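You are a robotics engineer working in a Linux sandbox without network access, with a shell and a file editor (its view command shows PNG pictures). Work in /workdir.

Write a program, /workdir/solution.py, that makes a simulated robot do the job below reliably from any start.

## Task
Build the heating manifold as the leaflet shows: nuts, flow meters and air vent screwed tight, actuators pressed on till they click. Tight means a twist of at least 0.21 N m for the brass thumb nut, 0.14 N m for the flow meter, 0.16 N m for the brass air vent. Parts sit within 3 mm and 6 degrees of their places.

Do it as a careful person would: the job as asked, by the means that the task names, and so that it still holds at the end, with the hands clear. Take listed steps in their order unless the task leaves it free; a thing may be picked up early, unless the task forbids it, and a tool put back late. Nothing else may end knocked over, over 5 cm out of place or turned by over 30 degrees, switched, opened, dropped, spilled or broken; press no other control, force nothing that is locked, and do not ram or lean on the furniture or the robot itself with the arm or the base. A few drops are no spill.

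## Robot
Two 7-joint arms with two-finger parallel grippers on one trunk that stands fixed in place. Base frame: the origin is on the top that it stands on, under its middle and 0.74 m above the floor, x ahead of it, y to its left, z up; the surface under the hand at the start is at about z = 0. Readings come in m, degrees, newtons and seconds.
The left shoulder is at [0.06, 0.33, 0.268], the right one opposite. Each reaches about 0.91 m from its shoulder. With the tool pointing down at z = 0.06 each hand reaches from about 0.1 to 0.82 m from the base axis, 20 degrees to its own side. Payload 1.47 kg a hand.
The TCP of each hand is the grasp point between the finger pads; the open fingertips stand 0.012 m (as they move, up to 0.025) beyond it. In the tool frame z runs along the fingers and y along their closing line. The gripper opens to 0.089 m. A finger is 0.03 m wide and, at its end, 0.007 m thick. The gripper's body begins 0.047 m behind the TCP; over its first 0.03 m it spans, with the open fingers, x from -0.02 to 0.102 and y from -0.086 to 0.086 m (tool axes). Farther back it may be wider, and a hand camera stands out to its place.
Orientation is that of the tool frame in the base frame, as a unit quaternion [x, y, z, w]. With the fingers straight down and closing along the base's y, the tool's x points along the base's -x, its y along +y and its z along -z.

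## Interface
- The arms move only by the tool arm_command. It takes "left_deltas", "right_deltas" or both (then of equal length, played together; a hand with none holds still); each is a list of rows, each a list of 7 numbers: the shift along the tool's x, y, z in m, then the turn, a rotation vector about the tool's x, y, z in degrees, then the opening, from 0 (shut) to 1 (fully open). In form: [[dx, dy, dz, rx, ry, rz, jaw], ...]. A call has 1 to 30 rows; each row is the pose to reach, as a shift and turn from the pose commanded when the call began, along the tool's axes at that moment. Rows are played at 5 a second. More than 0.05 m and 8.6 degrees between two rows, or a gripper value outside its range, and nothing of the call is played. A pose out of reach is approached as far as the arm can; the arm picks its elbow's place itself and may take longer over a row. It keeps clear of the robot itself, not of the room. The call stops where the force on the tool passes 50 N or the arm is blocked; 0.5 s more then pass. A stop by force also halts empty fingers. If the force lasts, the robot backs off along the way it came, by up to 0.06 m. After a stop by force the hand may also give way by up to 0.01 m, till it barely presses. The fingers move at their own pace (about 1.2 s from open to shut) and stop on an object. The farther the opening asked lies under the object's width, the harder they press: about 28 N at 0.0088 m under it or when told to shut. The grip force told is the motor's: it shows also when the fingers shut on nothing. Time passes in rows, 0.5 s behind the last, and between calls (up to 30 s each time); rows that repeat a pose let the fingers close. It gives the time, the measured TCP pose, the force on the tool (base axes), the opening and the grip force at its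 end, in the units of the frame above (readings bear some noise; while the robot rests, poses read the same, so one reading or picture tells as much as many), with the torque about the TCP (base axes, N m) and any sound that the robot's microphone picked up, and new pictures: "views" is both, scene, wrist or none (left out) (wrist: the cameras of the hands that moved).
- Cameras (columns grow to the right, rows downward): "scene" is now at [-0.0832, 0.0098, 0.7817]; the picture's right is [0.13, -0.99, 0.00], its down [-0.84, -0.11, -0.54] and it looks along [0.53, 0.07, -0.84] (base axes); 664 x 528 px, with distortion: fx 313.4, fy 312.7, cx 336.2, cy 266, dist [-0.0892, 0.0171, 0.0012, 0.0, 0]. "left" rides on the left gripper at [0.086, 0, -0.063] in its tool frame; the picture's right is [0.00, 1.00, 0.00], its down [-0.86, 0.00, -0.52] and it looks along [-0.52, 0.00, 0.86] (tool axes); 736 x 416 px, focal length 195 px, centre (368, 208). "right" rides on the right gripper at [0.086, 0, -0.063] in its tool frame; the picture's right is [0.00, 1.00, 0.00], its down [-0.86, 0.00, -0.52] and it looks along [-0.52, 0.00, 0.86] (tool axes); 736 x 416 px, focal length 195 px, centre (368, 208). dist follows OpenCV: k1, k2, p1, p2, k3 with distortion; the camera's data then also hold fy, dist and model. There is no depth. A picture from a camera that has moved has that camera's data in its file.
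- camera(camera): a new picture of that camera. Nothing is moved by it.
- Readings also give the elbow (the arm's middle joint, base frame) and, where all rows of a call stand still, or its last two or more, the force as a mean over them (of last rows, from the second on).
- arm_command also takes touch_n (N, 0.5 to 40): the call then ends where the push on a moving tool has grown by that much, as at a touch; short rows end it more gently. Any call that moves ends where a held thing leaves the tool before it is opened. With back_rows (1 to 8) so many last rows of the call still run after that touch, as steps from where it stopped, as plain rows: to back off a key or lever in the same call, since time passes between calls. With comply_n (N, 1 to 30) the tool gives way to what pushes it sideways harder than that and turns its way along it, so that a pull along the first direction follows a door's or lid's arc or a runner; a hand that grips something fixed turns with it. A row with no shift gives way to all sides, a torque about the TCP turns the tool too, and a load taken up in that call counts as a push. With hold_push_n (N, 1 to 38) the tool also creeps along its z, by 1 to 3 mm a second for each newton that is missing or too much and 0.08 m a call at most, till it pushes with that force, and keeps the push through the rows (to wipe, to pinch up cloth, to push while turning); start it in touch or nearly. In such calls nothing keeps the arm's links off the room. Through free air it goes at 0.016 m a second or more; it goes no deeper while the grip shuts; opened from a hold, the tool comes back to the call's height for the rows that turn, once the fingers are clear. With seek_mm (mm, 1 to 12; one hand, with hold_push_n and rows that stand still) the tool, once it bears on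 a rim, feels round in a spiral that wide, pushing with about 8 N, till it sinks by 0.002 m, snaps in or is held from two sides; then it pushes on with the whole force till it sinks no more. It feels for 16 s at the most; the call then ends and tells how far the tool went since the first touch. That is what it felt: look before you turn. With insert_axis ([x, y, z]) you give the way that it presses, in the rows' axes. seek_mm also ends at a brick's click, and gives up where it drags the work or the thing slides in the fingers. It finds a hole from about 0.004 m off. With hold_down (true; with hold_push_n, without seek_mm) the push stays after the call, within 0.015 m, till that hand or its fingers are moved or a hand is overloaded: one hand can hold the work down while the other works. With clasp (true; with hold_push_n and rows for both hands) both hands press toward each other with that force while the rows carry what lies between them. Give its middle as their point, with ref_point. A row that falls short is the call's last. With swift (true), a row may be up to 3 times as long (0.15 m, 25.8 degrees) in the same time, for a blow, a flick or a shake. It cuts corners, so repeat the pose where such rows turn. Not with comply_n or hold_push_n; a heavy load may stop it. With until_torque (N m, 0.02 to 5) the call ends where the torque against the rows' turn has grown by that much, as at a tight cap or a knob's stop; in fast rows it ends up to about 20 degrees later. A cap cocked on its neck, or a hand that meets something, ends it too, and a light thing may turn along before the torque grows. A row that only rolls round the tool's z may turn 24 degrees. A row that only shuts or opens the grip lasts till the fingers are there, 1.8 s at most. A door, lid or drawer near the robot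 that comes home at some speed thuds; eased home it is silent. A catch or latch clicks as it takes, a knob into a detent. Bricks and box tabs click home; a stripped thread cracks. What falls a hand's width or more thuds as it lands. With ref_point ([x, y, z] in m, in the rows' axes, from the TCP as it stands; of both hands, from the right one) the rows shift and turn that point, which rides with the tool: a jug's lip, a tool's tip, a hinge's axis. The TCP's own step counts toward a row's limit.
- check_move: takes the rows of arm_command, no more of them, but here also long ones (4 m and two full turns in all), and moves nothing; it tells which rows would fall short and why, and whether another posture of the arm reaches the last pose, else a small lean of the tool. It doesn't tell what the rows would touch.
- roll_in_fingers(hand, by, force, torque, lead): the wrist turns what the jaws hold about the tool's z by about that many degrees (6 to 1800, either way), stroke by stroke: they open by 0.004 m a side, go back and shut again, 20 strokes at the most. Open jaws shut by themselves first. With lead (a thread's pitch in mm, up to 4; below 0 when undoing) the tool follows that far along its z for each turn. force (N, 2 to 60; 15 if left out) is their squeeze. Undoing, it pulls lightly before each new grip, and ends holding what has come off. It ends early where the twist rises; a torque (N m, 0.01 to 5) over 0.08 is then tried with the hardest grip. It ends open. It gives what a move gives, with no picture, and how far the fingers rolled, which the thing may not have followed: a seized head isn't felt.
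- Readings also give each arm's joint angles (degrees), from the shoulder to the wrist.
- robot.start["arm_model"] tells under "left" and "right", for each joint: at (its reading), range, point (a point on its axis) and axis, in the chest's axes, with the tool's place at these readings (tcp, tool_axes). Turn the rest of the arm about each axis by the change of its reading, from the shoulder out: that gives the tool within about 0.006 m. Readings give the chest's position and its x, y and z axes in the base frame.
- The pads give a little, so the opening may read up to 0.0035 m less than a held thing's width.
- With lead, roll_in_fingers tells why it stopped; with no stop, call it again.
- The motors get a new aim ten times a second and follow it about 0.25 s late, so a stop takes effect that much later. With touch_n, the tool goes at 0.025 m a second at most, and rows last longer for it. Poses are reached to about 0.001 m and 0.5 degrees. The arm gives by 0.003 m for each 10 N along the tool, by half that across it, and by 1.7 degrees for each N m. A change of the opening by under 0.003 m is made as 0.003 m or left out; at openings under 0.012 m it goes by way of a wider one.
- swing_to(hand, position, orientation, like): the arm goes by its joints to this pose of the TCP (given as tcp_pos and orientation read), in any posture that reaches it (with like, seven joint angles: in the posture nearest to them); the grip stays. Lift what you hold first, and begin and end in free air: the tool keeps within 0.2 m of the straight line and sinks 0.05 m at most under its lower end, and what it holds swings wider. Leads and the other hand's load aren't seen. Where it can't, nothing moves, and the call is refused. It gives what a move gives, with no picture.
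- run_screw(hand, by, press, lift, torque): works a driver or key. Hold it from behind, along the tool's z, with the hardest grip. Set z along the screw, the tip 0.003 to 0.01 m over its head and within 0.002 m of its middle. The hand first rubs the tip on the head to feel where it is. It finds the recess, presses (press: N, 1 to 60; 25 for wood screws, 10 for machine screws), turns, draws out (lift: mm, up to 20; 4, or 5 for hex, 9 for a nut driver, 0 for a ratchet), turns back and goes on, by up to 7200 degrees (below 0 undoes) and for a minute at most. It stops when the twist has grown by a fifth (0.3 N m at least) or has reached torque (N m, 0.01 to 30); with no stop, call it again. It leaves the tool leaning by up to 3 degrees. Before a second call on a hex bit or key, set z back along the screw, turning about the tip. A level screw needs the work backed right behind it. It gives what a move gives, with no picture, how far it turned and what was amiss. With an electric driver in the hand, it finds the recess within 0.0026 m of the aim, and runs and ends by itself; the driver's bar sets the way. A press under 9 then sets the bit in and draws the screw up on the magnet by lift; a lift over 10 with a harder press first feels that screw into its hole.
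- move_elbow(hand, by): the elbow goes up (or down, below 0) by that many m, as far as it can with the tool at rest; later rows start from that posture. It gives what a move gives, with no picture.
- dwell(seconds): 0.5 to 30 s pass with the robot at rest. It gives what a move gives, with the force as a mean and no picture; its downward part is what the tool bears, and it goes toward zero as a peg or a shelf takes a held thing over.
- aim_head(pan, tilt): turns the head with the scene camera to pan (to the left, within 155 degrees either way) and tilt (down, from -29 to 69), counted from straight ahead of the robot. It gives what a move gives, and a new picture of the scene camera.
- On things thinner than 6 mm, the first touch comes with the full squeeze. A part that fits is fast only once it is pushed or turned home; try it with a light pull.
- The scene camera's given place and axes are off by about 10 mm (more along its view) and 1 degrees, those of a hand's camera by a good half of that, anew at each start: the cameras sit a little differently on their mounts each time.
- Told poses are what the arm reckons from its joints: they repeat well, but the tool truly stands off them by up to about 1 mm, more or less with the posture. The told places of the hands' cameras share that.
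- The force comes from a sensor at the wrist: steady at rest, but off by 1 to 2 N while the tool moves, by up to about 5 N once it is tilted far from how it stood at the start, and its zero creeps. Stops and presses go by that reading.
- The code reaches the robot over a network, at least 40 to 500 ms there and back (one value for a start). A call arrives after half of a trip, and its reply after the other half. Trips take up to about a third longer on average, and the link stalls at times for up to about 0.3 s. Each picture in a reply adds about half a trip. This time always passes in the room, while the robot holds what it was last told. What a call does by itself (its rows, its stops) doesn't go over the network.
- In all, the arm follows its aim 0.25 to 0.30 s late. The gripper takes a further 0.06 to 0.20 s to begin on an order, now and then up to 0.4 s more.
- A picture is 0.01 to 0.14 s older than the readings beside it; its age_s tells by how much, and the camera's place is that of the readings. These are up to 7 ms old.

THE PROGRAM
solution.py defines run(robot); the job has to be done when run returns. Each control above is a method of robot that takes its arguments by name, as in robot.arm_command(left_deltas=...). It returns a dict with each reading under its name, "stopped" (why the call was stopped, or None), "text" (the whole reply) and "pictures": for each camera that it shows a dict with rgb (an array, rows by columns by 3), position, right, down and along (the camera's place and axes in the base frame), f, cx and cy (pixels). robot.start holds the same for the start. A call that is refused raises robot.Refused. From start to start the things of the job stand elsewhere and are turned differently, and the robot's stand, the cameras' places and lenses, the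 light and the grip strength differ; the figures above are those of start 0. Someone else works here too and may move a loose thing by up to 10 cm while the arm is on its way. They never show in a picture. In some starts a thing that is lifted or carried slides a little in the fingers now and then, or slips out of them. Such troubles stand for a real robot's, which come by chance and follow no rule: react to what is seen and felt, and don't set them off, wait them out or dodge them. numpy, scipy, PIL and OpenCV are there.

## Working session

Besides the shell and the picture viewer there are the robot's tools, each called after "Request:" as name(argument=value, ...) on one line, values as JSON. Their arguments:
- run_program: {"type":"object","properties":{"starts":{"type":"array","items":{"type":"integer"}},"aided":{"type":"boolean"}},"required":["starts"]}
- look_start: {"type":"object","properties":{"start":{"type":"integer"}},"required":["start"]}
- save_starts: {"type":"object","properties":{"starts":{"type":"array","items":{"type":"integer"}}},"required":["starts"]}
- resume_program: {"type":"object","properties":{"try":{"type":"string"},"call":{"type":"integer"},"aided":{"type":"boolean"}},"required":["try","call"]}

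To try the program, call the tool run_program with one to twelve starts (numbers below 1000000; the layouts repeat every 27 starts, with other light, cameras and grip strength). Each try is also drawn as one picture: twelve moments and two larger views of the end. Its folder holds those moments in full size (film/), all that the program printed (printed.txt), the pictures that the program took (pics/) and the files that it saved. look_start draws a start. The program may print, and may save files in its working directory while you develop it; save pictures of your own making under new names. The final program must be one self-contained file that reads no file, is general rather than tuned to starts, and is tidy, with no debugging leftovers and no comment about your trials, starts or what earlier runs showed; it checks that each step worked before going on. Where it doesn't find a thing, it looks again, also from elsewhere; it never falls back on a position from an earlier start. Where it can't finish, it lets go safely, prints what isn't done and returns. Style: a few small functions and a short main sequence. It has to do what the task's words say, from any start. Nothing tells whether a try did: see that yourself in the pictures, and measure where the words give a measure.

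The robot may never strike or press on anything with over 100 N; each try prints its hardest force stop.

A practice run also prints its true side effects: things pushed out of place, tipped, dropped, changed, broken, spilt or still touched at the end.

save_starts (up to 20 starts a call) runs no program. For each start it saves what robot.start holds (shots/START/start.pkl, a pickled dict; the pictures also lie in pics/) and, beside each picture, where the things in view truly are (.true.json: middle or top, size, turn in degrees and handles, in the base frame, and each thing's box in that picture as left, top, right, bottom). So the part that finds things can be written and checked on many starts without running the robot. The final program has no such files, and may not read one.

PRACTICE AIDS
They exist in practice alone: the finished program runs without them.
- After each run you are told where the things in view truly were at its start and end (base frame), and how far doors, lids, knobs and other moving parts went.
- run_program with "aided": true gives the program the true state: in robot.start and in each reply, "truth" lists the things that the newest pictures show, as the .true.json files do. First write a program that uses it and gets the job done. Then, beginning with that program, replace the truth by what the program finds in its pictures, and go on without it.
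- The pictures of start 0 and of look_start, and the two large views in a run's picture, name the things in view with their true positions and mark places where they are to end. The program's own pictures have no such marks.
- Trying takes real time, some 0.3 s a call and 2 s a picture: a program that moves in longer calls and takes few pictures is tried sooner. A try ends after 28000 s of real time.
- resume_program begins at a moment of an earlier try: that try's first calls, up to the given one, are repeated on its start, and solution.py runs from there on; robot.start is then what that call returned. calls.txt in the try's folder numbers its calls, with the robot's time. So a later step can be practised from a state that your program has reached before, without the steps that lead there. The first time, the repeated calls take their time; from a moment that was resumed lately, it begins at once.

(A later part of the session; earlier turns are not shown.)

View /workdir/tmp/a.png

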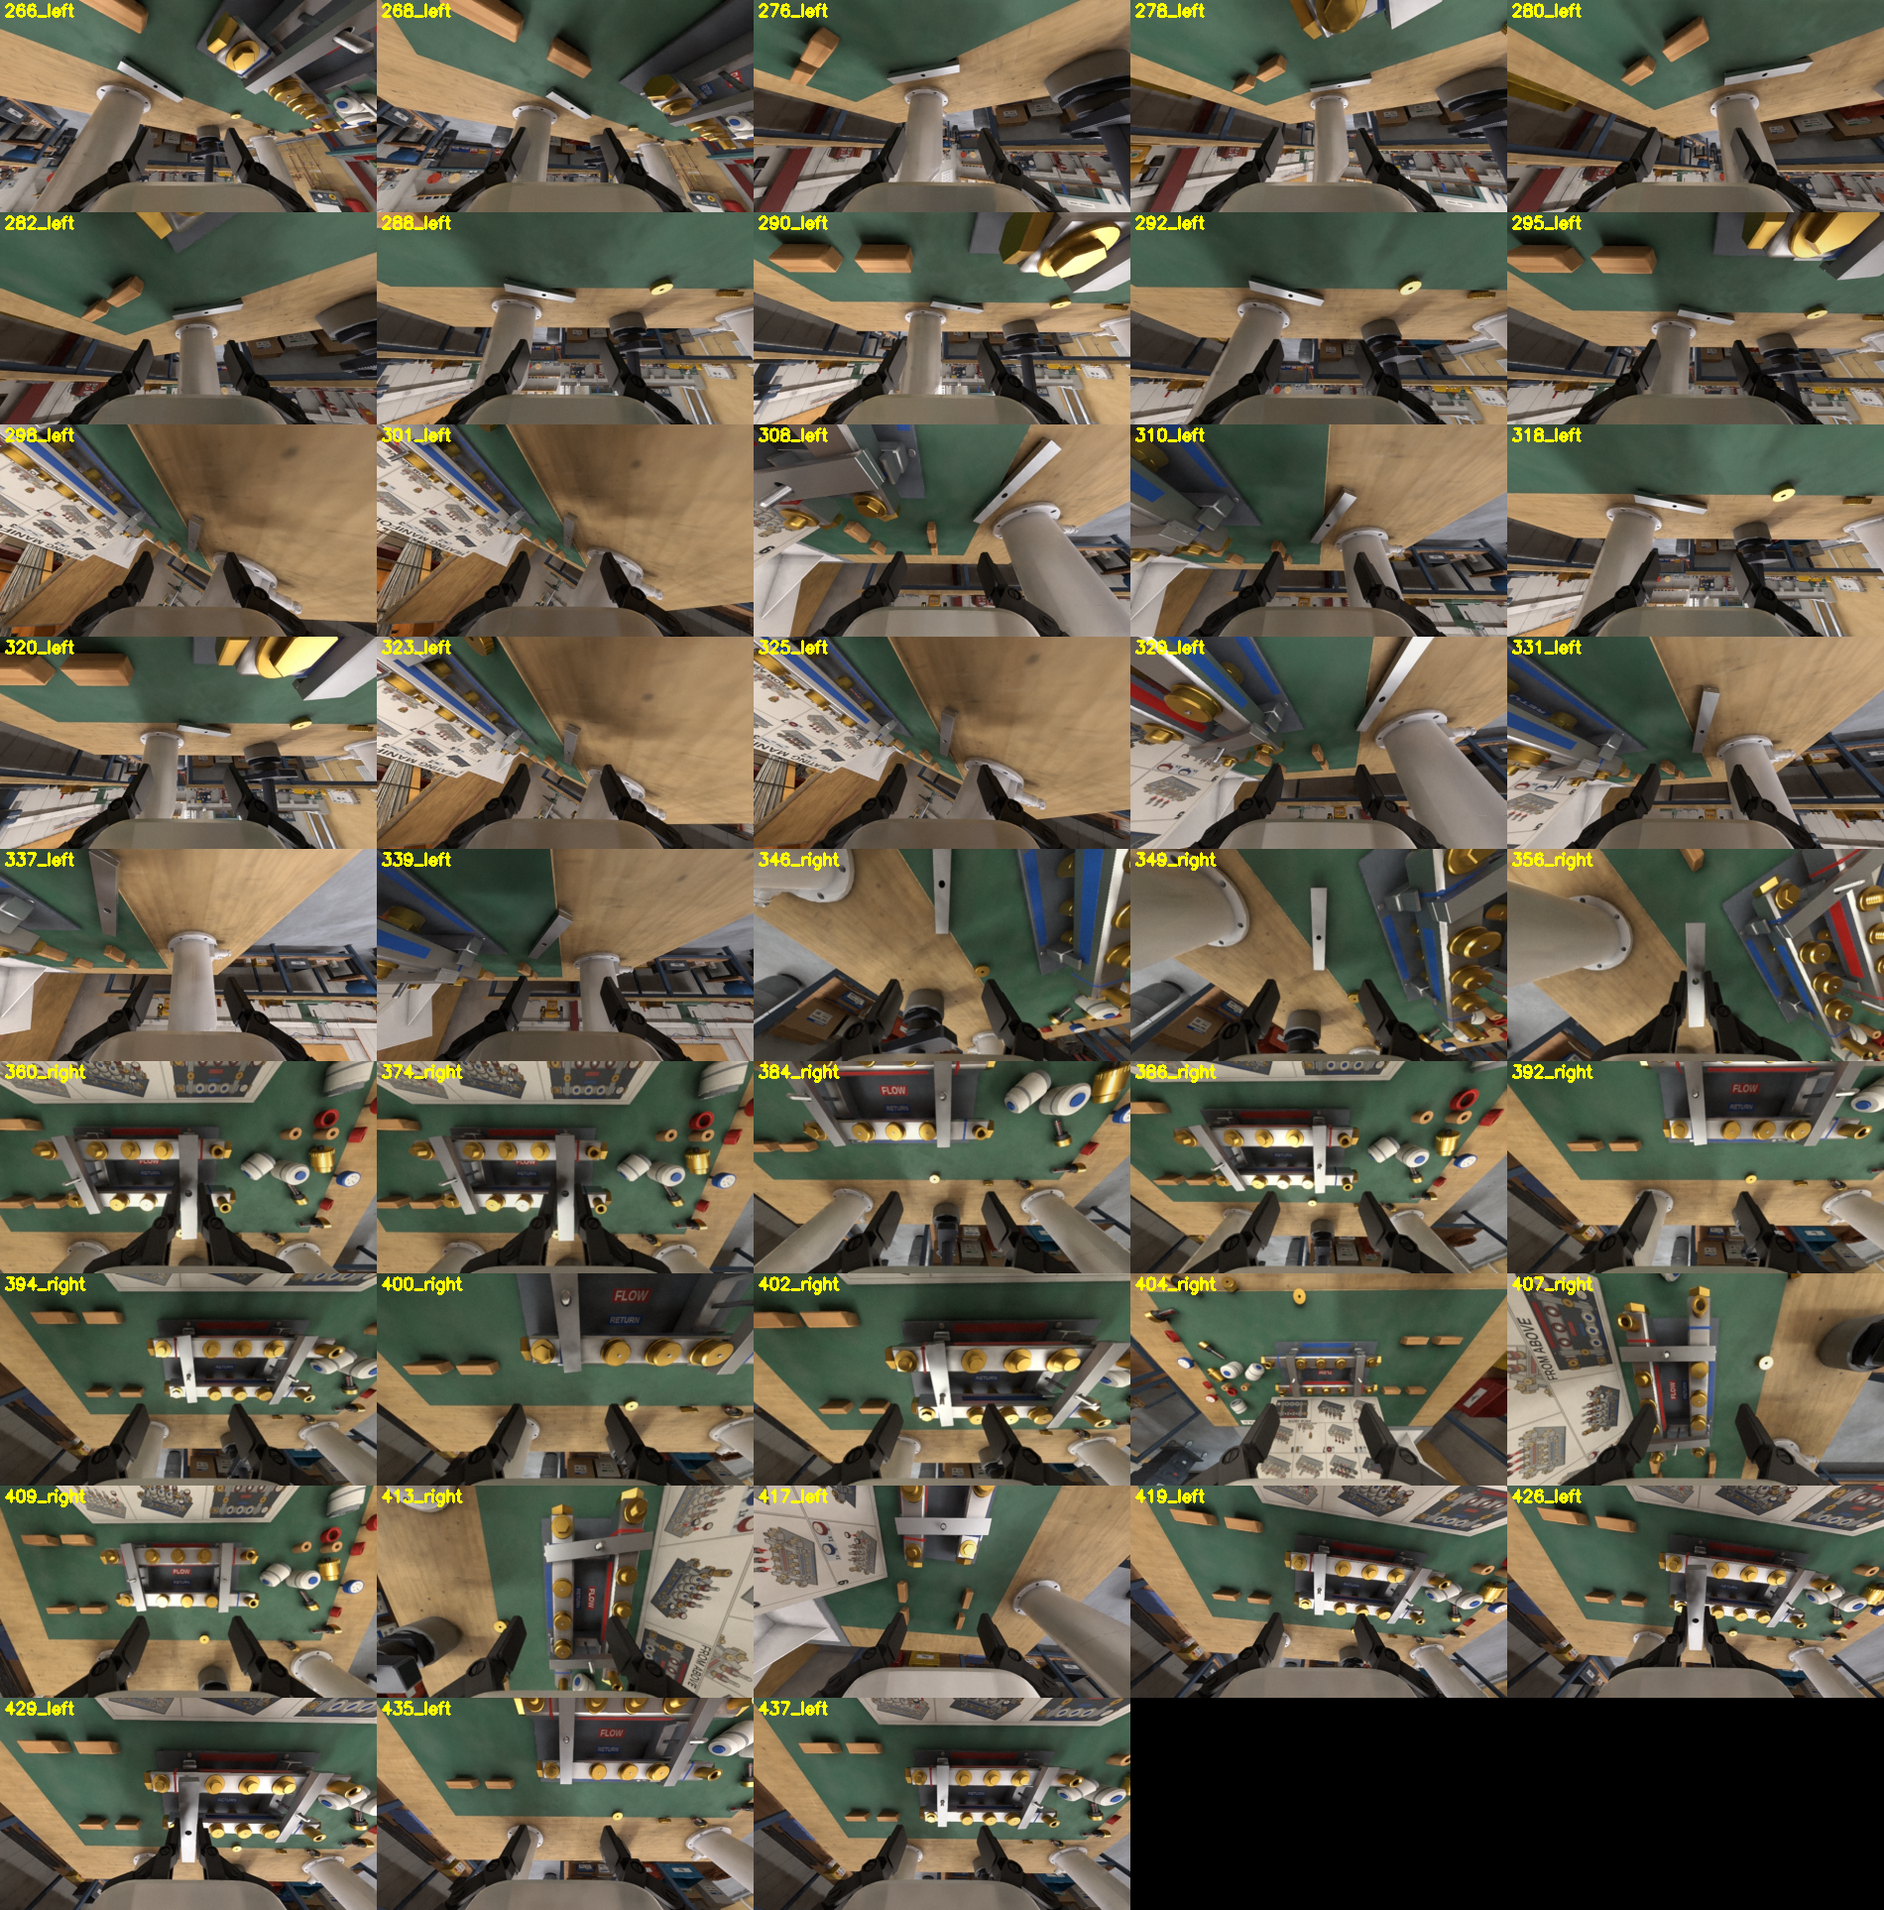

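```bash
cd /workdir; cat dev/p2_see.py | sed -n 1,260p
```

```text
# ---------------------------------------------------------------- pictures

CAMERA = Pose([0.086, 0, -0.063], np.array([[0, 1, 0], [-0.8557, 0, -0.5175], [-0.5175, 0, 0.8557]]).T)
MAT_TINT = np.array([-0.3, 0.21, 0.0])

# Each look is a mixture over log(red / green), log(green / blue) and log(brightness / that of the mat):
# share, three means, three spreads.
LOOKS = {
    "mat": [(0.8, -0.3, 0.21, 0.0, 0.06, 0.05, 0.2), (0.2, -0.25, 0.2, -0.5, 0.1, 0.08, 0.4)],
    "wood": [(0.8, 0.28, 0.47, 0.55, 0.05, 0.08, 0.25), (0.2, 0.28, 0.45, 0.0, 0.08, 0.12, 0.4)],
    "red": [(1.0, 1.0, 0.1, -0.2, 0.35, 0.2, 0.5)],
    "blue": [(1.0, -0.5, -0.5, 0.1, 0.25, 0.2, 0.5)],
    "brass": [(0.85, 0.3, 0.9, 0.1, 0.15, 0.35, 0.7), (0.15, 0.05, 0.3, 1.1, 0.08, 0.2, 0.3)],
    "white": [(1.0, 0.07, 0.09, 0.9, 0.06, 0.07, 0.35)],
    "grey": [(1.0, 0.03, 0.03, 0.3, 0.07, 0.08, 0.6)],
    "steel": [(1.0, 0.03, 0.03, 0.4, 0.08, 0.1, 0.6)],
    "black": [(1.0, 0.05, 0.1, -0.7, 0.15, 0.15, 0.45)],
    "clear": [(1.0, 0.05, 0.1, -0.1, 0.2, 0.15, 0.45)],
    "plate": [(1.0, -0.04, -0.07, 0.1, 0.05, 0.05, 0.3)],
}
TINT_LOW, TINT_STEP, TINT_BINS = np.array([-1.2, -1.2, -2.0]), np.array([0.04, 0.04, 0.125]), (80, 80, 32)


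def evidence_table():
    """For each tint and look: the log odds of that look against the bare bench. The last row says nothing."""
    tints = TINT_LOW + TINT_STEP * (np.indices(TINT_BINS).reshape(3, -1).T + 0.5)
    odds = {}
    for look, blobs in LOOKS.items():
        odds[look] = 0.004 + sum(share * np.exp(-0.5 * (((tints - blob[:3]) / blob[3:]) ** 2).sum(1)) / np.prod(blob[3:]) / 15.75
                                 for share, *blob in blobs)
    bench = 0.45 * (odds["mat"] + odds["wood"]) + 0.1 * np.mean(list(odds.values()), 0)
    table = np.clip(np.log(np.array(list(odds.values())) / bench), -2.5, 2.0).T
    return np.vstack([table, np.zeros(len(LOOKS))]).astype(np.float32)


EVIDENCE = evidence_table()


def sample(image, uv):
    flat = np.ascontiguousarray(uv.reshape(-1, 2), np.float32)
    count = len(flat)
    flat = np.resize(flat, (count // 1024 + 1, 1024, 2))
    values = cv2.remap(image, flat, None, cv2.INTER_LINEAR, borderMode=cv2.BORDER_REPLICATE)
    return values.reshape(-1, *image.shape[2:])[:count].reshape(*uv.shape[:-1], *image.shape[2:])


def balanced_tints(rgb):
    """Each pixel's tint, with the colour cast and the exposure taken from the mat."""
    logs = np.log(cv2.GaussianBlur(rgb.astype(np.float32), (0, 0), 0.7) + 4)
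    tints = logs @ np.array([[1, 0, 1 / 3], [-1, 1, 1 / 3], [0, -1, 1 / 3]], np.float32)
    mat = tints[(np.abs(tints[..., :2] - MAT_TINT[:2]) < 0.15).all(-1)]
    return tints - (np.median(mat, axis=0) - MAT_TINT if len(mat) > 3000 else [0, 0, 4.25])


class Thing:
    def __init__(self, kind, pose, shape=None):
        self.kind, self.shape, self.pose = kind, shape or SHAPES[kind], pose
        self.mounted = False

    @property
    def middle(self):
        return self.pose(self.shape.middle)

    @property
    def corners(self):
        return self.pose(self.shape.corners)

    def distance(self, points):
        return self.shape.distance(self.pose.local(points))

    def at(self, pose):
        return Thing(self.kind, pose, self.shape)

    def moved(self, turn=np.eye(3), shift=0.0):
        """The thing turned about its middle and shifted."""
        return self.at(Pose(self.middle + shift + turn @ (self.pose.p - self.middle), turn @ self.pose.R))

    def hides(self, points, eye, slack=0.3 * MM):
        points, eye = self.pose.local(points), self.pose.local(eye)
        near = np.linalg.norm(np.cross(self.shape.middle - eye, unit(points - eye)), axis=1) < self.shape.reach + 3 * MM
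        if near.any():
            near[near] = self.shape.hides(points[near], eye, slack)
        return near


def edge_field(tones):
    """For each pixel, how clearly an edge peaks there, as a vector at twice the angle of its normal (length to 127)."""
    gx, gy = (cv2.Sobel(tones, -1, k, 1 - k, scale=0.25) for k in (1, 0))
    xx, yy, xy = (cv2.GaussianBlur(product.sum(-1), (0, 0), 0.6) for product in (gx * gx, gy * gy, gx * gy))
    peak = cv2.dilate(xx + yy, np.ones((3, 3))) + 0.06 ** 2
    return (127 * np.stack([xx - yy, 2 * xy], -1) / peak[..., None]).astype(np.int8)


class Picture:
    """A hand camera's picture; `mount` is how the camera truly sits, from where it is told to be."""

    def __init__(self, data, opening, mount):
        axes = np.array([data["right"], data["down"], data["along"]]).T
        self.told = Pose(data["position"], Rotation.from_matrix(axes).as_matrix())
        self.tool, self.camera = self.told @ CAMERA.inv(), self.told @ mount
        self.focal, self.centre = data["f"], np.array([data["cx"], data["cy"]]) - 0.5
        self.rgb, self.size = data["rgb"], np.array(data["rgb"].shape[1::-1])
        self.field = edge_field(self.tones(self.rgb))
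        bins = ((balanced_tints(self.rgb) - TINT_LOW) / TINT_STEP).astype(int)
        self.tints = np.ravel_multi_index(np.moveaxis(bins, -1, 0), TINT_BINS, mode="clip").astype(np.int32)
        self.hand = Thing("hand", self.tool, hand_shape(round(opening, 3), round(opening, 3)))
        self.background = np.zeros(self.tints.shape, np.float32)

    @staticmethod
    def tones(rgb):
        """Colours on a scale where a change of hue counts for more than one of brightness."""
        logs = np.log(rgb.astype(np.float32) + 25)
        return logs - 0.72 * logs.mean(-1, keepdims=True)

    def project(self, points, camera=None):
        q = (camera or self.camera).local(points)
        return self.centre + self.focal * q[..., :2] / np.maximum(q[..., 2:], 1e-3)

    def rays(self, uv):
        q = (np.asarray(uv) - self.centre) / self.focal
        return unit(np.concatenate([q, np.ones_like(q[..., :1])], -1) @ self.camera.R.T)

    def shows(self, points, others=()):
        """Which points are in the picture and behind neither the hand nor one of the other things."""
        uv = self.project(points)
        shown = ((uv > 3) & (uv < self.size - 4)).all(-1)
        low = shown & (uv[:, 1] > 215)
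        if low.any():
            shown[low] = ~self.hand.hides(points[low], self.camera.p, -MM)
        for other in others:
            shown &= ~other.hides(points, self.camera.p)
        return shown

    def unexplained(self, known):
        """The tints, blanked where the hand or a known thing is seen."""
        uv = np.stack(np.meshgrid(*(np.arange(1.5, side, 4) for side in self.size)), -1)
        shown = self.shows(self.camera.p + self.rays(uv.reshape(-1, 2)), known).reshape(uv.shape[:2])
        return np.where(shown.repeat(4, 0).repeat(4, 1)[:self.size[1], :self.size[0]], self.tints, -1)

    def explain(self, things):
        """Discounts the colours and edges that these things account for, as they speak for nothing that lies on them."""
        masks, edges = {look: np.zeros(self.tints.shape, np.uint8) for look in LOOKS}, np.zeros(self.field.shape, np.float32)
        for thing in things:
            for uv, (nx, ny) in zip(*self.outline(thing, things)[1:]):
                ends = np.rint(uv + np.outer((-4, 4), (-ny, nx))).astype(int).tolist()
                cv2.line(edges, *ends, (nx * nx - ny * ny, 2 * nx * ny), 4)
            points = thing.pose(thing.shape.points)
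            shown = self.shows(points, things)
            radii = 1.2 * thing.shape.spacing * self.focal / self.camera.local(points[shown])[:, 2] + 1
            for uv, radius, look in zip(self.project(points[shown]), radii, thing.shape.looks[shown]):
                cv2.circle(masks[look], np.rint(uv).astype(int).tolist(), int(radius), 1, -1)
        self.background = np.maximum(0, (EVIDENCE[self.tints] * np.stack(list(masks.values()), -1)).max(-1))
        self.field = (self.field - edges * np.maximum((self.field * edges).sum(-1, keepdims=True), 0)).astype(np.int8)

    def lookup(self, image, points):
        u, v = np.moveaxis(np.clip(np.rint(self.project(points)), 0, self.size - 1).astype(int), -1, 0)
        return image[v, u]

    def outline(self, thing, others=()):
        """The thing's edges that show: their points in its frame, and their places and normals in the picture."""
        points, tangents = thing.shape.outline(thing.pose.local(self.camera.p))
        uv = self.project(thing.pose(points))
        along = self.project(thing.pose(points + tangents * MM)) - uv
        length = np.linalg.norm(along, axis=1) * self.camera.local(thing.pose(points))[:, 2] / self.focal
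        keep = self.shows(thing.pose(points), others) & (length > 0.3 * MM)
        return points[keep], uv[keep], unit(along[keep][:, ::-1] * [1, -1])

    def edges_near(self, uv, normals, span):
        """For each place, how far along its normal the best edge lies, and how clear that edge is (0 to 1)."""
        steps = np.arange(-span - 1, span + 1.01, 0.5)
        lines = uv[:, None] + steps[:, None] * normals[:, None]
        sideways = normals[:, None, ::-1] * [1, -1]
        profile = self.tones(np.mean([sample(self.rgb, lines + k * sideways) for k in (-1, 0, 1)], 0))
        slope = np.linalg.norm(profile[:, 2:] - profile[:, :-2], axis=-1)
        before, here, after = slope[:, :-2], slope[:, 1:-1], slope[:, 2:]
        merit = (here >= before) * (here > after) * here / (here + 0.06) * np.exp(-(steps[2:-2] / span) ** 2)
        rows, best = np.arange(len(uv)), merit.argmax(1)
        a, b, c = before[rows, best], here[rows, best], after[rows, best]
        offset = steps[2:-2][best] + 0.25 * np.clip((a - c) / (a - 2 * b + c - 1e-9), -1, 1)
        return offset, (merit.max(1, initial=0) > 0) * b * b / (b * b + 0.04 ** 2)

    def edge_match(self, thing, others, span):
        """The thing's edge points, with the places, normals and clearness of the nearest edges in the picture."""
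        points, uv, normals = self.outline(thing, others)
        offset, weight = self.edges_near(uv, normals, span)
        return points, uv + normals * offset[:, None], normals, weight

    def misses(self, match, pose, camera=None):
        points, uv, normals, _ = match
        return ((self.project(pose(points), camera) - uv) * normals).sum(1)

    def agreement(self, thing, others, turns, shifts):
        """For each turn about its middle and shift of the thing: colour evidence, pixels covered, edge evidence, edge length."""
        shape, eye, middle = thing.shape, thing.pose.local(self.camera.p), thing.middle
        moved = lambda points: (points - middle) @ turns.transpose(0, 2, 1) + (middle + shifts)[:, None]
        way = eye - shape.points
        pixels = shape.areas * (unit(way) * shape.normals).sum(1) * self.focal ** 2 / (way * way).sum(1)
        shown = pixels > 0
        shown[shown] = ~shape.hides(shape.points[shown], eye)
        points = thing.pose(shape.points[shown])
        pixels = pixels[shown] * self.shows(points, others)
        own = self.shows(points + 0.1 * unit(points - self.camera.p),
                         [other for other in others if other.kind in PARTS and not other.mounted])
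        colours = EVIDENCE[self.lookup(self.tints, moved(points)), [list(LOOKS).index(look) for look in shape.looks[shown]]]
        colours = np.maximum(colours - self.lookup(self.background, moved(points)), -2.5)
        points, _, normals = self.outline(thing, others)
        nx, ny = normals.T
        edges = (self.lookup(self.field, moved(thing.pose(points))) * np.c_[nx * nx - ny * ny, 2 * nx * ny]).sum((1, 2)) / 127
        spacing = shape.spacing * self.focal / np.linalg.norm(eye - shape.middle)
        return np.array(np.broadcast_arrays(np.where(own, colours, np.minimum(colours, 0)) @ pixels, pixels.sum(),
                                            edges * spacing, len(points) * spacing))


# ---------------------------------------------------------------- fitting shapes to pictures

def robust_step(misses, weights, x, leeway, span):
    """One Gauss-Newton step on the misses (pixels); `leeway` is how far each parameter may plausibly be from 0."""
    now = misses(x)
    J = np.stack([(misses(x + step) - now) / 1e-5 for step in np.eye(len(x)) * 1e-5], 1)
    stiffness, step = np.diag(2.0 / np.asarray(leeway, float) ** 2), 0 * x
    for scale in (0.6 * span, 0.3 * span, 0.3 * span, 0.25 * span):
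        w = weights / (1 + ((now + J @ step) / scale) ** 2) ** 2
        step = np.linalg.solve(J.T @ (J * w[:, None]) + stiffness, -J.T @ (w * now) - stiffness @ x)
    return x + step


def align(things, pictures, others, pivot, leeway, spans, focus=np.inf):
    """The motion about the pivot that lays the things' edges on those of the pictures; edges within the focus count most."""
    x = np.zeros(6)
    motion = lambda y: pivot.nudged(y) @ pivot.inv()
    for span in spans:
        moved = [thing.at(motion(x) @ thing.pose) for thing in things]
        matches = [(picture, thing, picture.edge_match(now, [*others, *(other for other in moved if other is not now)], span))
                   for picture in pictures for thing, now in zip(things, moved)]
        misses = lambda y: np.concatenate([picture.misses(match, motion(y) @ thing.pose) for picture, thing, match in matches])
        weights = [match[-1] / (1 + (np.linalg.norm(thing.pose(match[0]) - pivot.p, axis=1) / focus) ** 2)
                   for _, thing, match in matches]
        x = robust_step(misses, np.concatenate(weights), x, leeway, span)
    return motion(x)


def fit(thing, pictures, others=(), leeway=(0.008, 0.008, 0.004, 0.3, 0.3, 0.3), spans=(4, 3, 3, 2, 2), axes=np.eye(3)):
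    """The thing, shifted along and turned about the given axes till its edges lie on those of the pictures."""
    return thing.at(align([thing], pictures, others, Pose(thing.middle, axes), leeway, spans) @ thing.pose)


def likeness(thing, pictures, others=(), turns=np.eye(3)[None], shifts=np.zeros((1, 3))):
    """How well the colours (-2.5 to 2) and the edges (-1 to 1) of the pictures agree with the thing."""
    colours, pixels, edges, length = sum(picture.agreement(thing, others, turns, shifts) for picture in pictures)
    return colours / (pixels + 30), edges / (length + 15)


def settle(thing, pictures, others, spread, axes=np.eye(3), shares=(1.0, 0.8, 0.55, 0.35)):
    """The thing, moved to the best pose nearby by trying many at a time in a narrowing spread."""
    dice = np.random.default_rng(0)
    for share in shares:
        steps = dice.normal(size=(150, 6)) * spread * share
        steps = np.c_[steps[:, :3] @ axes.T, steps[:, 3:] @ axes.T]
```

```bash
cd /workdir; cat dev/p1_shapes.py; cat dev/ev.py
```

```text
# ---------------------------------------------------------------- shapes (given in mm, kept in m)

class Round:
    """A piece turned about an upright axis; `bore` hollows it and `taper` is its radius at the top."""

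    def __init__(self, look, bottom, top, radius, taper=None, bore=0.0, x=0.0, y=0.0):
        self.look, self.centre = look, np.array([x, y, 0]) * MM
        self.bottom, self.top, self.bore = bottom * MM, top * MM, bore * MM
        self.radii = np.array([radius, taper or radius]) * MM
        self.flat = top - bottom < 0.5

    def circle(self, radius, z, spacing):
        count = max(8, int(2 * np.pi * radius / spacing))
        a = np.arange(count) * 2 * np.pi / count
        out = np.stack([np.cos(a), np.sin(a), 0 * a], 1)
        return self.centre + out * radius + Z * z, out

    def creases(self, spacing):
        rims = [(self.radii[1], self.top)] + [(self.radii[0], self.bottom)] * (not self.flat)
        rims += [(self.bore, z) for _, z in rims if self.bore]
        return [(p, np.cross(Z, out)) for p, out in (self.circle(r, z, spacing) for r, z in rims)]

    def limbs(self, eye, spacing):
        if self.top - self.bottom < 4 * MM:
            return []
        count = max(2, int((self.top - self.bottom) / spacing))
        share = (np.arange(count)[:, None] + 0.5) / count
        dx, dy = (eye - self.centre)[:2]
        half = np.arccos(min(1.0, self.radii[0] / (np.hypot(dx, dy) + 1e-9)))
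        found = []
        for a in np.arctan2(dy, dx) + np.array([half, -half]):
            low, high = (np.array([r * np.cos(a), r * np.sin(a), z]) for r, z in zip(self.radii, (self.bottom, self.top)))
            found.append((self.centre + low + share * (high - low), np.tile(unit(high - low), (count, 1))))
        return found

    def skin(self, spacing):
        found = []
        count = int(np.ceil((self.top - self.bottom) / spacing)) * (not self.flat)
        for share in (np.arange(count) + 0.5) / max(count, 1):
            radius = self.radii @ [1 - share, share]
            p, out = self.circle(radius, self.bottom + share * (self.top - self.bottom), spacing)
            found.append((p, out, 2 * np.pi * radius * (self.top - self.bottom) / count / len(p)))
        for outer, z, way in [(self.radii[1], self.top, Z), (self.radii[0], self.bottom, -Z)][:2 - self.flat]:
            count = int(np.ceil((outer - self.bore) / spacing))
            for radius in self.bore + (np.arange(count) + 0.5) / count * (outer - self.bore):
                p, out = self.circle(radius, z, spacing)
                found.append((p, 0 * out + way, 2 * np.pi * radius * (outer - self.bore) / count / len(p)))
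        return found

    def span(self, start, way, radius):
        s = start[:, :2] - self.centre[:2]
        a, b = (way[:, :2] ** 2).sum(1) + 1e-18, (s * way[:, :2]).sum(1)
        root = np.sqrt(np.maximum(b * b - a * ((s * s).sum(1) - radius ** 2), 0))
        return (-b - root) / a, (-b + root) / a

    def cuts(self, start, way, slack):
        """Which of the segments from start to start + way pass through this piece."""
        if self.flat:
            return np.zeros(len(start), bool)
        enter, leave = self.span(start, way, self.radii.min() - slack)
        t = (np.array([[self.bottom + slack], [self.top - slack]]) - start[:, 2]) / (way[:, 2] + 1e-12)
        enter, leave = np.maximum(np.maximum(enter, t.min(0)), 0), np.minimum(np.minimum(leave, t.max(0)), 1)
        if not self.bore:
            return enter < leave
        inner = self.span(start, way, self.bore + slack)
        return (enter < leave) & ((enter < inner[0]) | (leave > inner[1]))

    def distance(self, points):
        out = np.linalg.norm((points - self.centre)[..., :2], axis=-1) - self.radii.max()
        over = np.abs(points[..., 2] - (self.top + self.bottom) / 2) - (self.top - self.bottom) / 2
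        return np.hypot(np.maximum(out, 0), np.maximum(over, 0)) + np.minimum(np.maximum(out, over), 0)


class Block:
    """A box; one without thickness is a printed patch. Only sharp ones are fitted by their edges."""

    def __init__(self, look, xs, ys, zs, sharp=True):
        self.look, self.sharp = look, sharp
        self.low, self.high = np.sort([xs, ys, zs], axis=1).T * MM
        self.size = self.high - self.low

    def grid(self, axes, spacing):
        """Points spread along the given axes, at both ends of the others."""
        ticks = []
        for k in range(3):
            count = max(1, int(round(self.size[k] / spacing)))
            spread = self.low[k] + (np.arange(count) + 0.5) / count * self.size[k]
            ticks.append(spread if k in axes else np.unique([self.low[k], self.high[k]]))
        return np.stack(np.meshgrid(*ticks), -1).reshape(-1, 3)

    def creases(self, spacing):
        lines = [(self.grid([k], spacing), k) for k in range(3) if self.size[k] > 2.5 * MM and self.sharp]
        return [(p, 0 * p + np.eye(3)[k]) for p, k in lines]

    def limbs(self, eye, spacing):
        return []

    def skin(self, spacing):
        found = []
        for k in range(3):
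            across = [j for j in range(3) if j != k]
            if self.size[across].min() > 0:
                p = self.grid(across, spacing)
                side = np.sign(p[:, [k]] - (self.low + self.high)[k] / 2) if self.size[k] else np.sign(p[:, [k]])
                found.append((p, side * np.eye(3)[k], self.size[across].prod() * (1 + bool(self.size[k])) / len(p)))
        return found

    def cuts(self, start, way, slack):
        if self.size.min() <= 2 * slack:
            return np.zeros(len(start), bool)
        t = (np.array([self.low + slack, self.high - slack])[:, None] - start) / (way + 1e-12)
        return np.maximum(t.min(0).max(1), 0) < np.minimum(t.max(0).min(1), 1)

    def distance(self, points):
        out = np.abs(points - (self.low + self.high) / 2) - self.size / 2
        return np.linalg.norm(np.maximum(out, 0), axis=-1) + np.minimum(out.max(-1), 0)


class Shape:
    """Pieces in one frame; a later piece covers the skin of an earlier one."""

    def __init__(self, *pieces, spacing=3.0):
        self.pieces, self.spacing = pieces, spacing * MM
        self.creases = [line for piece in pieces for line in piece.creases(self.spacing)]
        points, normals, areas, looks = [], [], [], []
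        for k, piece in enumerate(pieces):
            for p, n, area in piece.skin(1.4 * self.spacing):
                bare = np.ones(len(p), bool)
                for j, other in enumerate(pieces):
                    if j != k:
                        bare &= other.distance(p + n * 0.3 * MM * (j < k)) > 0.1 * MM * (j > k)
                points.append(p[bare])
                normals.append(n[bare])
                areas += [area] * bare.sum()
                looks += [piece.look] * bare.sum()
        self.points, self.normals = np.vstack(points), np.vstack(normals)
        self.areas, self.looks = np.array(areas), np.array(looks)
        self.corners = np.vstack([self.points] + [p for p, _ in self.creases])
        self.middle = (self.corners.min(0) + self.corners.max(0)) / 2
        self.reach = np.linalg.norm(self.corners - self.middle, axis=1).max()

    def hides(self, points, eye, slack=0.3 * MM):
        return np.any([piece.cuts(points, eye - points, slack) for piece in self.pieces if piece.look != "clear"], 0)

    def distance(self, points):
        return np.min([piece.distance(points) for piece in self.pieces], 0)

    def upper_side(self, pose):
        """The skin that shows from above in this pose: its points, their shares of it, and their looks."""
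        shares = self.areas * (self.normals @ pose.R[2])
        shown = (shares > 0.3 * self.areas) & ~self.hides(self.points, pose.local(Z))
        return pose(self.points[shown]), shares[shown] / shares[shown].sum(), self.looks[shown]

    def outline(self, eye):
        """Points and directions of the edges that show from the eye."""
        lines = self.creases + [line for piece in self.pieces for line in piece.limbs(eye, self.spacing)]
        points, tangents = (np.vstack(part) for part in zip(*lines))
        shown = ~self.hides(points, eye)
        return points[shown], tangents[shown]


def bar_shape(colour):
    """Along x lies the bar, with the thermometer well at +x; z points up from its axis."""
    pieces = [Block("steel", (-142, 142), (-16, 16), (-12, 12)), Block("steel", (-142, 142), (-12, 12), (-16, 16)),
              Block("steel", (-142, 142), (-14.3, 14.3), (-14.3, 14.3), sharp=False),
              Round("brass", 16, 37, 9, bore=4, x=WELL), Round("brass", 16, 19, 14, x=VENT_PORT)]
    pieces.append(Round("brass", 19, 28, 6.5, x=VENT_PORT) if colour == "red" else Round("brass", 19, 25, 9, x=VENT_PORT))
    for x in PORTS:
        pieces += [Round("brass", -38, -16, 10, x=x), Round("brass", 16, 19, 14, x=x)]
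        pieces.append(Round("brass", 19, 31, 8, x=x) if colour == "red" else Round("brass", 19, 31, 12.5, x=x))
    for s in (-1, 1):
        pieces += [Block("brass", (142 * s, 155 * s), (-14, 14), (-12, 12), sharp=False),
                   Block(colour, (-70, 70), (16 * s, 16 * s), (-6, 6)),
                   Block(colour, (105 * s, 109 * s), (-13, 13), (16.3, 16.3))]
        pieces += [Block(colour, (105 * s, 109 * s), (y, y), (-12, 12)) for y in (-16.3, 16.3)]
    return Shape(*pieces, spacing=5)


def base_shape():
    """The origin is the middle of the plate's top."""
    pieces = [Block("plate", (-85, 85), (-150, 150), (-6, 0))]
    for s, colour in ((1, "red"), (-1, "blue")):
        pieces += [Block(colour, (69 * s, 81 * s), (-70, 70), (0.2, 0.2)), Block(colour, (7 * s, 21 * s), (-25, 25), (0.2, 0.2)),
                   Block("steel", (-71, 71), (78 * s, 98 * s), (0, 31), sharp=False), Round("steel", 31, 90, 3, y=STUD * s)]
        pieces += [Block("steel", (x, x + 6), (78 * s, 98 * s), (31, 50), sharp=False) for x in (-67.5, -28.5, 22.5, 61.5)]
    return Shape(*pieces, spacing=5)


def thermometer_shape(colour):
    return Shape(Round("steel", 0, 21, 3.5), Round(colour, 21, 31, 18), Round("white", 31, 31, 15.2))


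def fingertip(opening):
    """How far the fingertips stand beyond the TCP: they swing on 55 mm links."""
    return np.sqrt(0.055 ** 2 - (opening / 2 - 0.009) ** 2) - 0.030


@functools.cache
def hand_shape(width, opening):
    """The hand with its camera, and the room that its fingers sweep between the two openings."""
    tip, inner, outer = fingertip(width) / MM, width / 2 / MM, opening / 2 / MM
    pieces = [Block("white", (-34, 34), (-54, 54), (-100, -47)), Round("white", -240, -100, 45)]
    for s in (-1, 1):
        pieces += [Block("black", (-half, half), (s * inner, s * (outer + thick)), (tip - far, tip - near))
                   for half, thick, near, far in ((15, 7, 0, 14), (15, 12, 14, 42), (16, 22, 42, 56),
                                                  (12, 36, 56, 66), (12, 50, 66, 85))]
    return Shape(*pieces, Block("clear", (34, 102), (-30, 30), (-90, -47)), spacing=6)


def fixtures_shape():
    """What is fixed to the bench around the base: rests for the bars, pegs for the thermometers, and a label."""
    rests = [Block("wood", (x - 8, x + 8), (y - 28, y + 28), (-6, 20)) for x in (-88, 88) for y in (244, 334)]
    pegs = [Round("wood", -6, 20, 11, x=70, y=y) for y in (-292, -362)]
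    return Shape(*rests, *pegs, Block("white", (265, 305), (-410, -245), (-7, -5)))


PORTS, WELL, VENT_PORT, STUD = (-50, 0, 50), 127, -127, 88
MAT_TOP, PLATE_TOP = 0.009, 0.015
SHAPES = {
    "base": base_shape(),
    "stripes": Shape(*(piece for piece in base_shape().pieces if piece.look in ("red", "blue"))),
    "fixtures": fixtures_shape(),
    "leaflet": Shape(Block("white", (0, 150), (-214, 214), (-10, 305)), spacing=8),
    "robot": Shape(Round("black", 0, 400, 32), Round("black", 0, 12, 55), *(Round("white", 0, top, radius, x=60, y=y)
                   for y in (-330, 330) for top, radius in ((12, 66), (330, 50))),
                   *(Block("white", (-40, 20), (y - 30, y + 30), (0, 70)) for y in (-330, 330)), spacing=8),
    "red bar": bar_shape("red"),
    "blue bar": bar_shape("blue"),
    "strap": Shape(Block("steel", (-66, 66), (-10, 10), (0, 10)), Block("steel", (-66, -62), (-10, 10), (-5, 0), False),
                   Block("steel", (62, 66), (-10, 10), (-5, 0), False), Round("black", 10, 10, 4)),
    "nut": Shape(Round("brass", 0, 5.5, 7), Round("brass", 5.5, 14, 14), Round("black", 14, 14, 2.5)),
    "meter": Shape(Round("brass", 0, 15, 12.5), Round("black", 15, 27, 9.5), Round("clear", 27, 62, 7)),
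    "collar": Shape(Round("red", 0, 13, 15.3, bore=9.8)),
    "vent": Shape(Round("brass", 0, 14, 11.5), Round("brass", 14, 47, 15), Round("black", 47, 56, 4.2)),
    "actuator": Shape(Round("grey", 0, 8.2, 17.8, bore=12.5), Round("white", 8.2, 31, 21), Round("grey", 7.5, 8.2, 12.5),
                      Round("grey", 31, 34.2, 21), Round("white", 34.2, 45.5, 21), Round("white", 45.5, 50, 21, 17),
                      Round("blue", 50, 51, 9.2)),
    "red thermometer": thermometer_shape("red"),
    "blue thermometer": thermometer_shape("blue"),
}

PARTS = {"red bar": 1, "blue bar": 1, "strap": 2, "nut": 2, "meter": 3, "collar": 3, "vent": 1, "actuator": 3,
         "red thermometer": 1, "blue thermometer": 1}
BARS = ("red bar", "blue bar")
ROUND = set(PARTS) - {*BARS, "strap"}
RINGS = ("nut", "collar")

# The ways in which a thing can rest, each with the headings that look different.
UPRIGHT, UPSIDE_DOWN, AROUND, LEANING = (np.eye(3), [0]), (spin(Y, 180), [0]), range(0, 360, 20), 35
RESTS = {"base": [UPRIGHT], "strap": [(np.eye(3), range(0, 180, 6))],
         "nut": [UPRIGHT, (spin(Y, LEANING), AROUND[::2])], "collar": [UPRIGHT, (spin(Y, LEANING), AROUND[::2])],
         "meter": [UPRIGHT, (spin(Y, 97), AROUND)], "vent": [UPRIGHT, (spin(Y, 90), AROUND)],
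         "actuator": [UPRIGHT, UPSIDE_DOWN, (spin(Y, 90), AROUND)]}
for colour in ("red", "blue"):
    RESTS[colour + " bar"] = [(spin(X, roll), range(0, 360, 5)) for roll in (0, 90, -90)]
    RESTS[colour + " thermometer"] = [UPRIGHT, (spin(Y, 53), AROUND[::2]), UPSIDE_DOWN]

# Further ways in which a part may lie once it has gone astray. A strap on its back is not looked for: only
# touch tells it from an upright one.
ON_EDGE = (spin(Y, 90), AROUND[::2])
TUMBLED = {"nut": [UPSIDE_DOWN, ON_EDGE], "collar": [ON_EDGE],
           "red thermometer": [ON_EDGE], "blue thermometer": [ON_EDGE],
           "strap": [(spin(X, 90), range(0, 360, 6)), (spin(X, 180), [])]}
PROPPED = dict.fromkeys(BARS, [(spin(X, roll), range(0, 360, 5)) for roll in (45, 135, 180)])


# ---------------------------------------------------------------- the leaflet

Seat = collections.namedtuple("Seat", "kind support x y z turn", defaults=[0])
LEAFLET = [
    [Seat("red bar", "base", 45, 0, 46, -90), Seat("blue bar", "base", -45, 0, 46, -90)],
    [Seat("strap", "base", 0, y, 62.5) for y in (STUD, -STUD)],
    [Seat("nut", "base", 0, y, 72.5) for y in (STUD, -STUD)],
    [Seat("meter", "red bar", x, 0, 20) for x in PORTS],
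    [Seat("collar", "red bar", x, 0, 34.5) for x in PORTS],
    [Seat("vent", "red bar", VENT_PORT, 0, 20)],
    [Seat("actuator", "blue bar", x, 0, 20) for x in PORTS],
    [Seat(colour + " thermometer", colour + " bar", WELL, 0, 18) for colour in ("red", "blue")],
]

# How a part goes on: the heights (mm) over its final place at which it meets the rim of its seat and at which it
# rests once it has slid on; for a thread, the pitch (mm) and the twist (N m) that counts as tight.
Joint = collections.namedtuple("Joint", "rim rest pitch tight", defaults=[0, 0, 0])
JOINTS = {"red bar": Joint(20), "blue bar": Joint(20), "strap": Joint(25.5), "nut": Joint(15.5, 5.5, 1.0, 0.21),
          "meter": Joint(10, 5, 1.5, 0.14), "collar": Joint(48), "vent": Joint(10, 5, 1.5, 0.16), "actuator": Joint(10, 2),
          "red thermometer": Joint(19), "blue thermometer": Joint(19)}
"""offline evaluation helpers; exec'd on top of the built source"""
import sys,time,pickle,os;sys.path.insert(0,'/workdir/dev')
import build,ds,view
exec(build.source())
def seen(t): return '%s(%d,%d,%d|%d)'%(t.kind,*np.round(t.middle*1000),round(angle(t.pose.axis,Z)))
def record(*a): pass
def checkpoint(*a): pass
def setup(k,recal=False):
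    d=ds.get(k);f='/workdir/tmp/cal_%d.pkl'%k
    if recal or not os.path.exists(f):
        out={}
        for side,a in(('left',0),('right',4)):
            m,b,miss=calibrate([Picture(p,FULL_OPEN,Pose()) for p in d['pics'][a:a+4]]);out[side]=(m.p,m.R,b.p,b.R,miss)
        pickle.dump(out,open(f,'wb'))
    c=pickle.load(open(f,'rb'));d['cal']=c
    d['pic']=lambda i:Picture(d['pics'][i],FULL_OPEN,Pose(*c[d['pics'][i]['side']][:2]))
    b0,b1=Pose(*c['left'][2:4]),Pose(*c['right'][2:4]);d['bench']=Bench(b0.nudged(b0.step_to(b1)/2))
    d['nsurvey']=20 if k!=5 else 20
    if d['looks']:
        d['nsurvey']=min(20,len(d['pics']))
    return d
def fake_cell(bench):
    c=Cell.__new__(Cell);c.bench=bench;c.arms=[];c.astray=set();return c
def match(t,truth):
    us=[u for u in truth if u['kind']==t.kind]
    u=min(us,key=lambda u:np.linalg.norm(u['centre']-t.middle)) if us else None
    if u is None or np.linalg.norm(u['centre']-t.middle)>0.03: return None
    return u
def errors(t,u):
    e=(t.middle-u['centre'])*1000;dt=angle(t.pose.axis,Z)-u['tilt'];dy=0
    if t.kind not in ROUND:
        dy=(np.degrees(np.arctan2(t.pose.R[1,0],t.pose.R[0,0]))-u['yaw']+180)%360-180
        if t.kind=='strap': dy=dy%180-90
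    return e,dt,dy
def save_things(f,ts): pickle.dump([(t.kind,t.pose.p,t.pose.R) for t in ts],open(f,'wb'))
def load_things(f): return [Thing(k,Pose(p,R)) for k,p,R in pickle.load(open(f,'rb'))]
def pmap(fn,items):
    import multiprocessing as mp
    cv2.setNumThreads(1)
    with mp.get_context('fork').Pool(2) as pool:
        for r in pool.imap(fn,items): yield r
def layout(k):
    """start readings and the bench with the loose parts as the survey found them"""
    c=pickle.load(open('/workdir/tmp/cal_%d.pkl'%k,'rb'));b0,b1=Pose(*c['left'][2:4]),Pose(*c['right'][2:4]);b=Bench(b0.nudged(b0.step_to(b1)/2))
    b.loose=load_things('/workdir/tmp/found_%d.pkl'%k);st=pickle.load(open('/workdir/shots/%d/start.pkl'%k,'rb'));st.pop('pictures')
    return st,b
class Still:
    Refused=KeyError
    def __init__(s,start): s.start=start
    def dwell(s,**k): return dict(s.start,stopped=None)
def draw_map(b,centre,half=0.15,extra=(),f='/workdir/tmp/a.png',S=3000):
    im=np.full((int(2*half*S),)*2+(3,),235,np.uint8)
    col=dict(steel=(150,150,150),brass=(40,160,200),red=(0,0,220),blue=(220,60,0),black=(20,20,20),white=(255,255,255),grey=(120,120,120),clear=(90,140,140),wood=(90,150,190),plate=(170,160,150))
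    g=np.stack(np.meshgrid(np.arange(im.shape[0]),np.arange(im.shape[1]),indexing='ij'),-1)
    P=np.concatenate([centre[:2]+half-g/S,g[...,:1]*0],-1);im[b.ground(P)>.005]=(170,200,170)
    pts=[(p,col[l]) for t in [*b.others(),*extra] for p,l in zip(t.pose(t.shape.points),t.shape.looks) if p[2]<.12]
    for p,c in sorted(pts,key=lambda x:x[0][2]):
        v,u=((centre[:2]+half-p[:2])*S).astype(int);cv2.circle(im,(int(u),int(v)),5,c,-1)
    cv2.imwrite(f,im);return im
import harness,rec,glob,types
KINDS={v:k for k,v in harness.NAMES.items()}
def records(run,labels):
    """yields (record, cell, pictures newest last, truth) for the records of a run"""
    path='/workdir/runs/'+run;cs=rec.calls(path);f=open(path+'/records.pkl','rb')
    while True:
        try: r=pickle.load(f)
        except EOFError: return
        if r['label'] not in labels: continue
        c=Cell.__new__(Cell);c.arms=[types.SimpleNamespace(side=s) for s in('left','right')];harness.load(globals(),c,r)
        idx=[i for i in range(max(1,r['index']-6),r['index']+1) if cs[i][0]=='camera'][-(1 if r['label']=='hold' else 2):];pics=[];truth=[]
        for i in idx:
            d=rec.picture(path,cs[i][2]);a=c.arms[d['side']=='right']
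            w=next(x[2][d['side']+'_grip_width'] for x in cs[i::-1] if d['side']+'_grip_width' in x[2])
            pics.append(Picture(d,w,a.mount));truth+=[dict(t,kind=KINDS.get(t['name'],t['name'])) for t in cs[i][2].get('truth',[])]
        k,p,R=r['thing'];yield r,c,Thing(k,Pose(p,R)),pics,truth
RUNS=lambda pat:[os.path.basename(p) for p in sorted(glob.glob('/workdir/runs/'+pat))]
```

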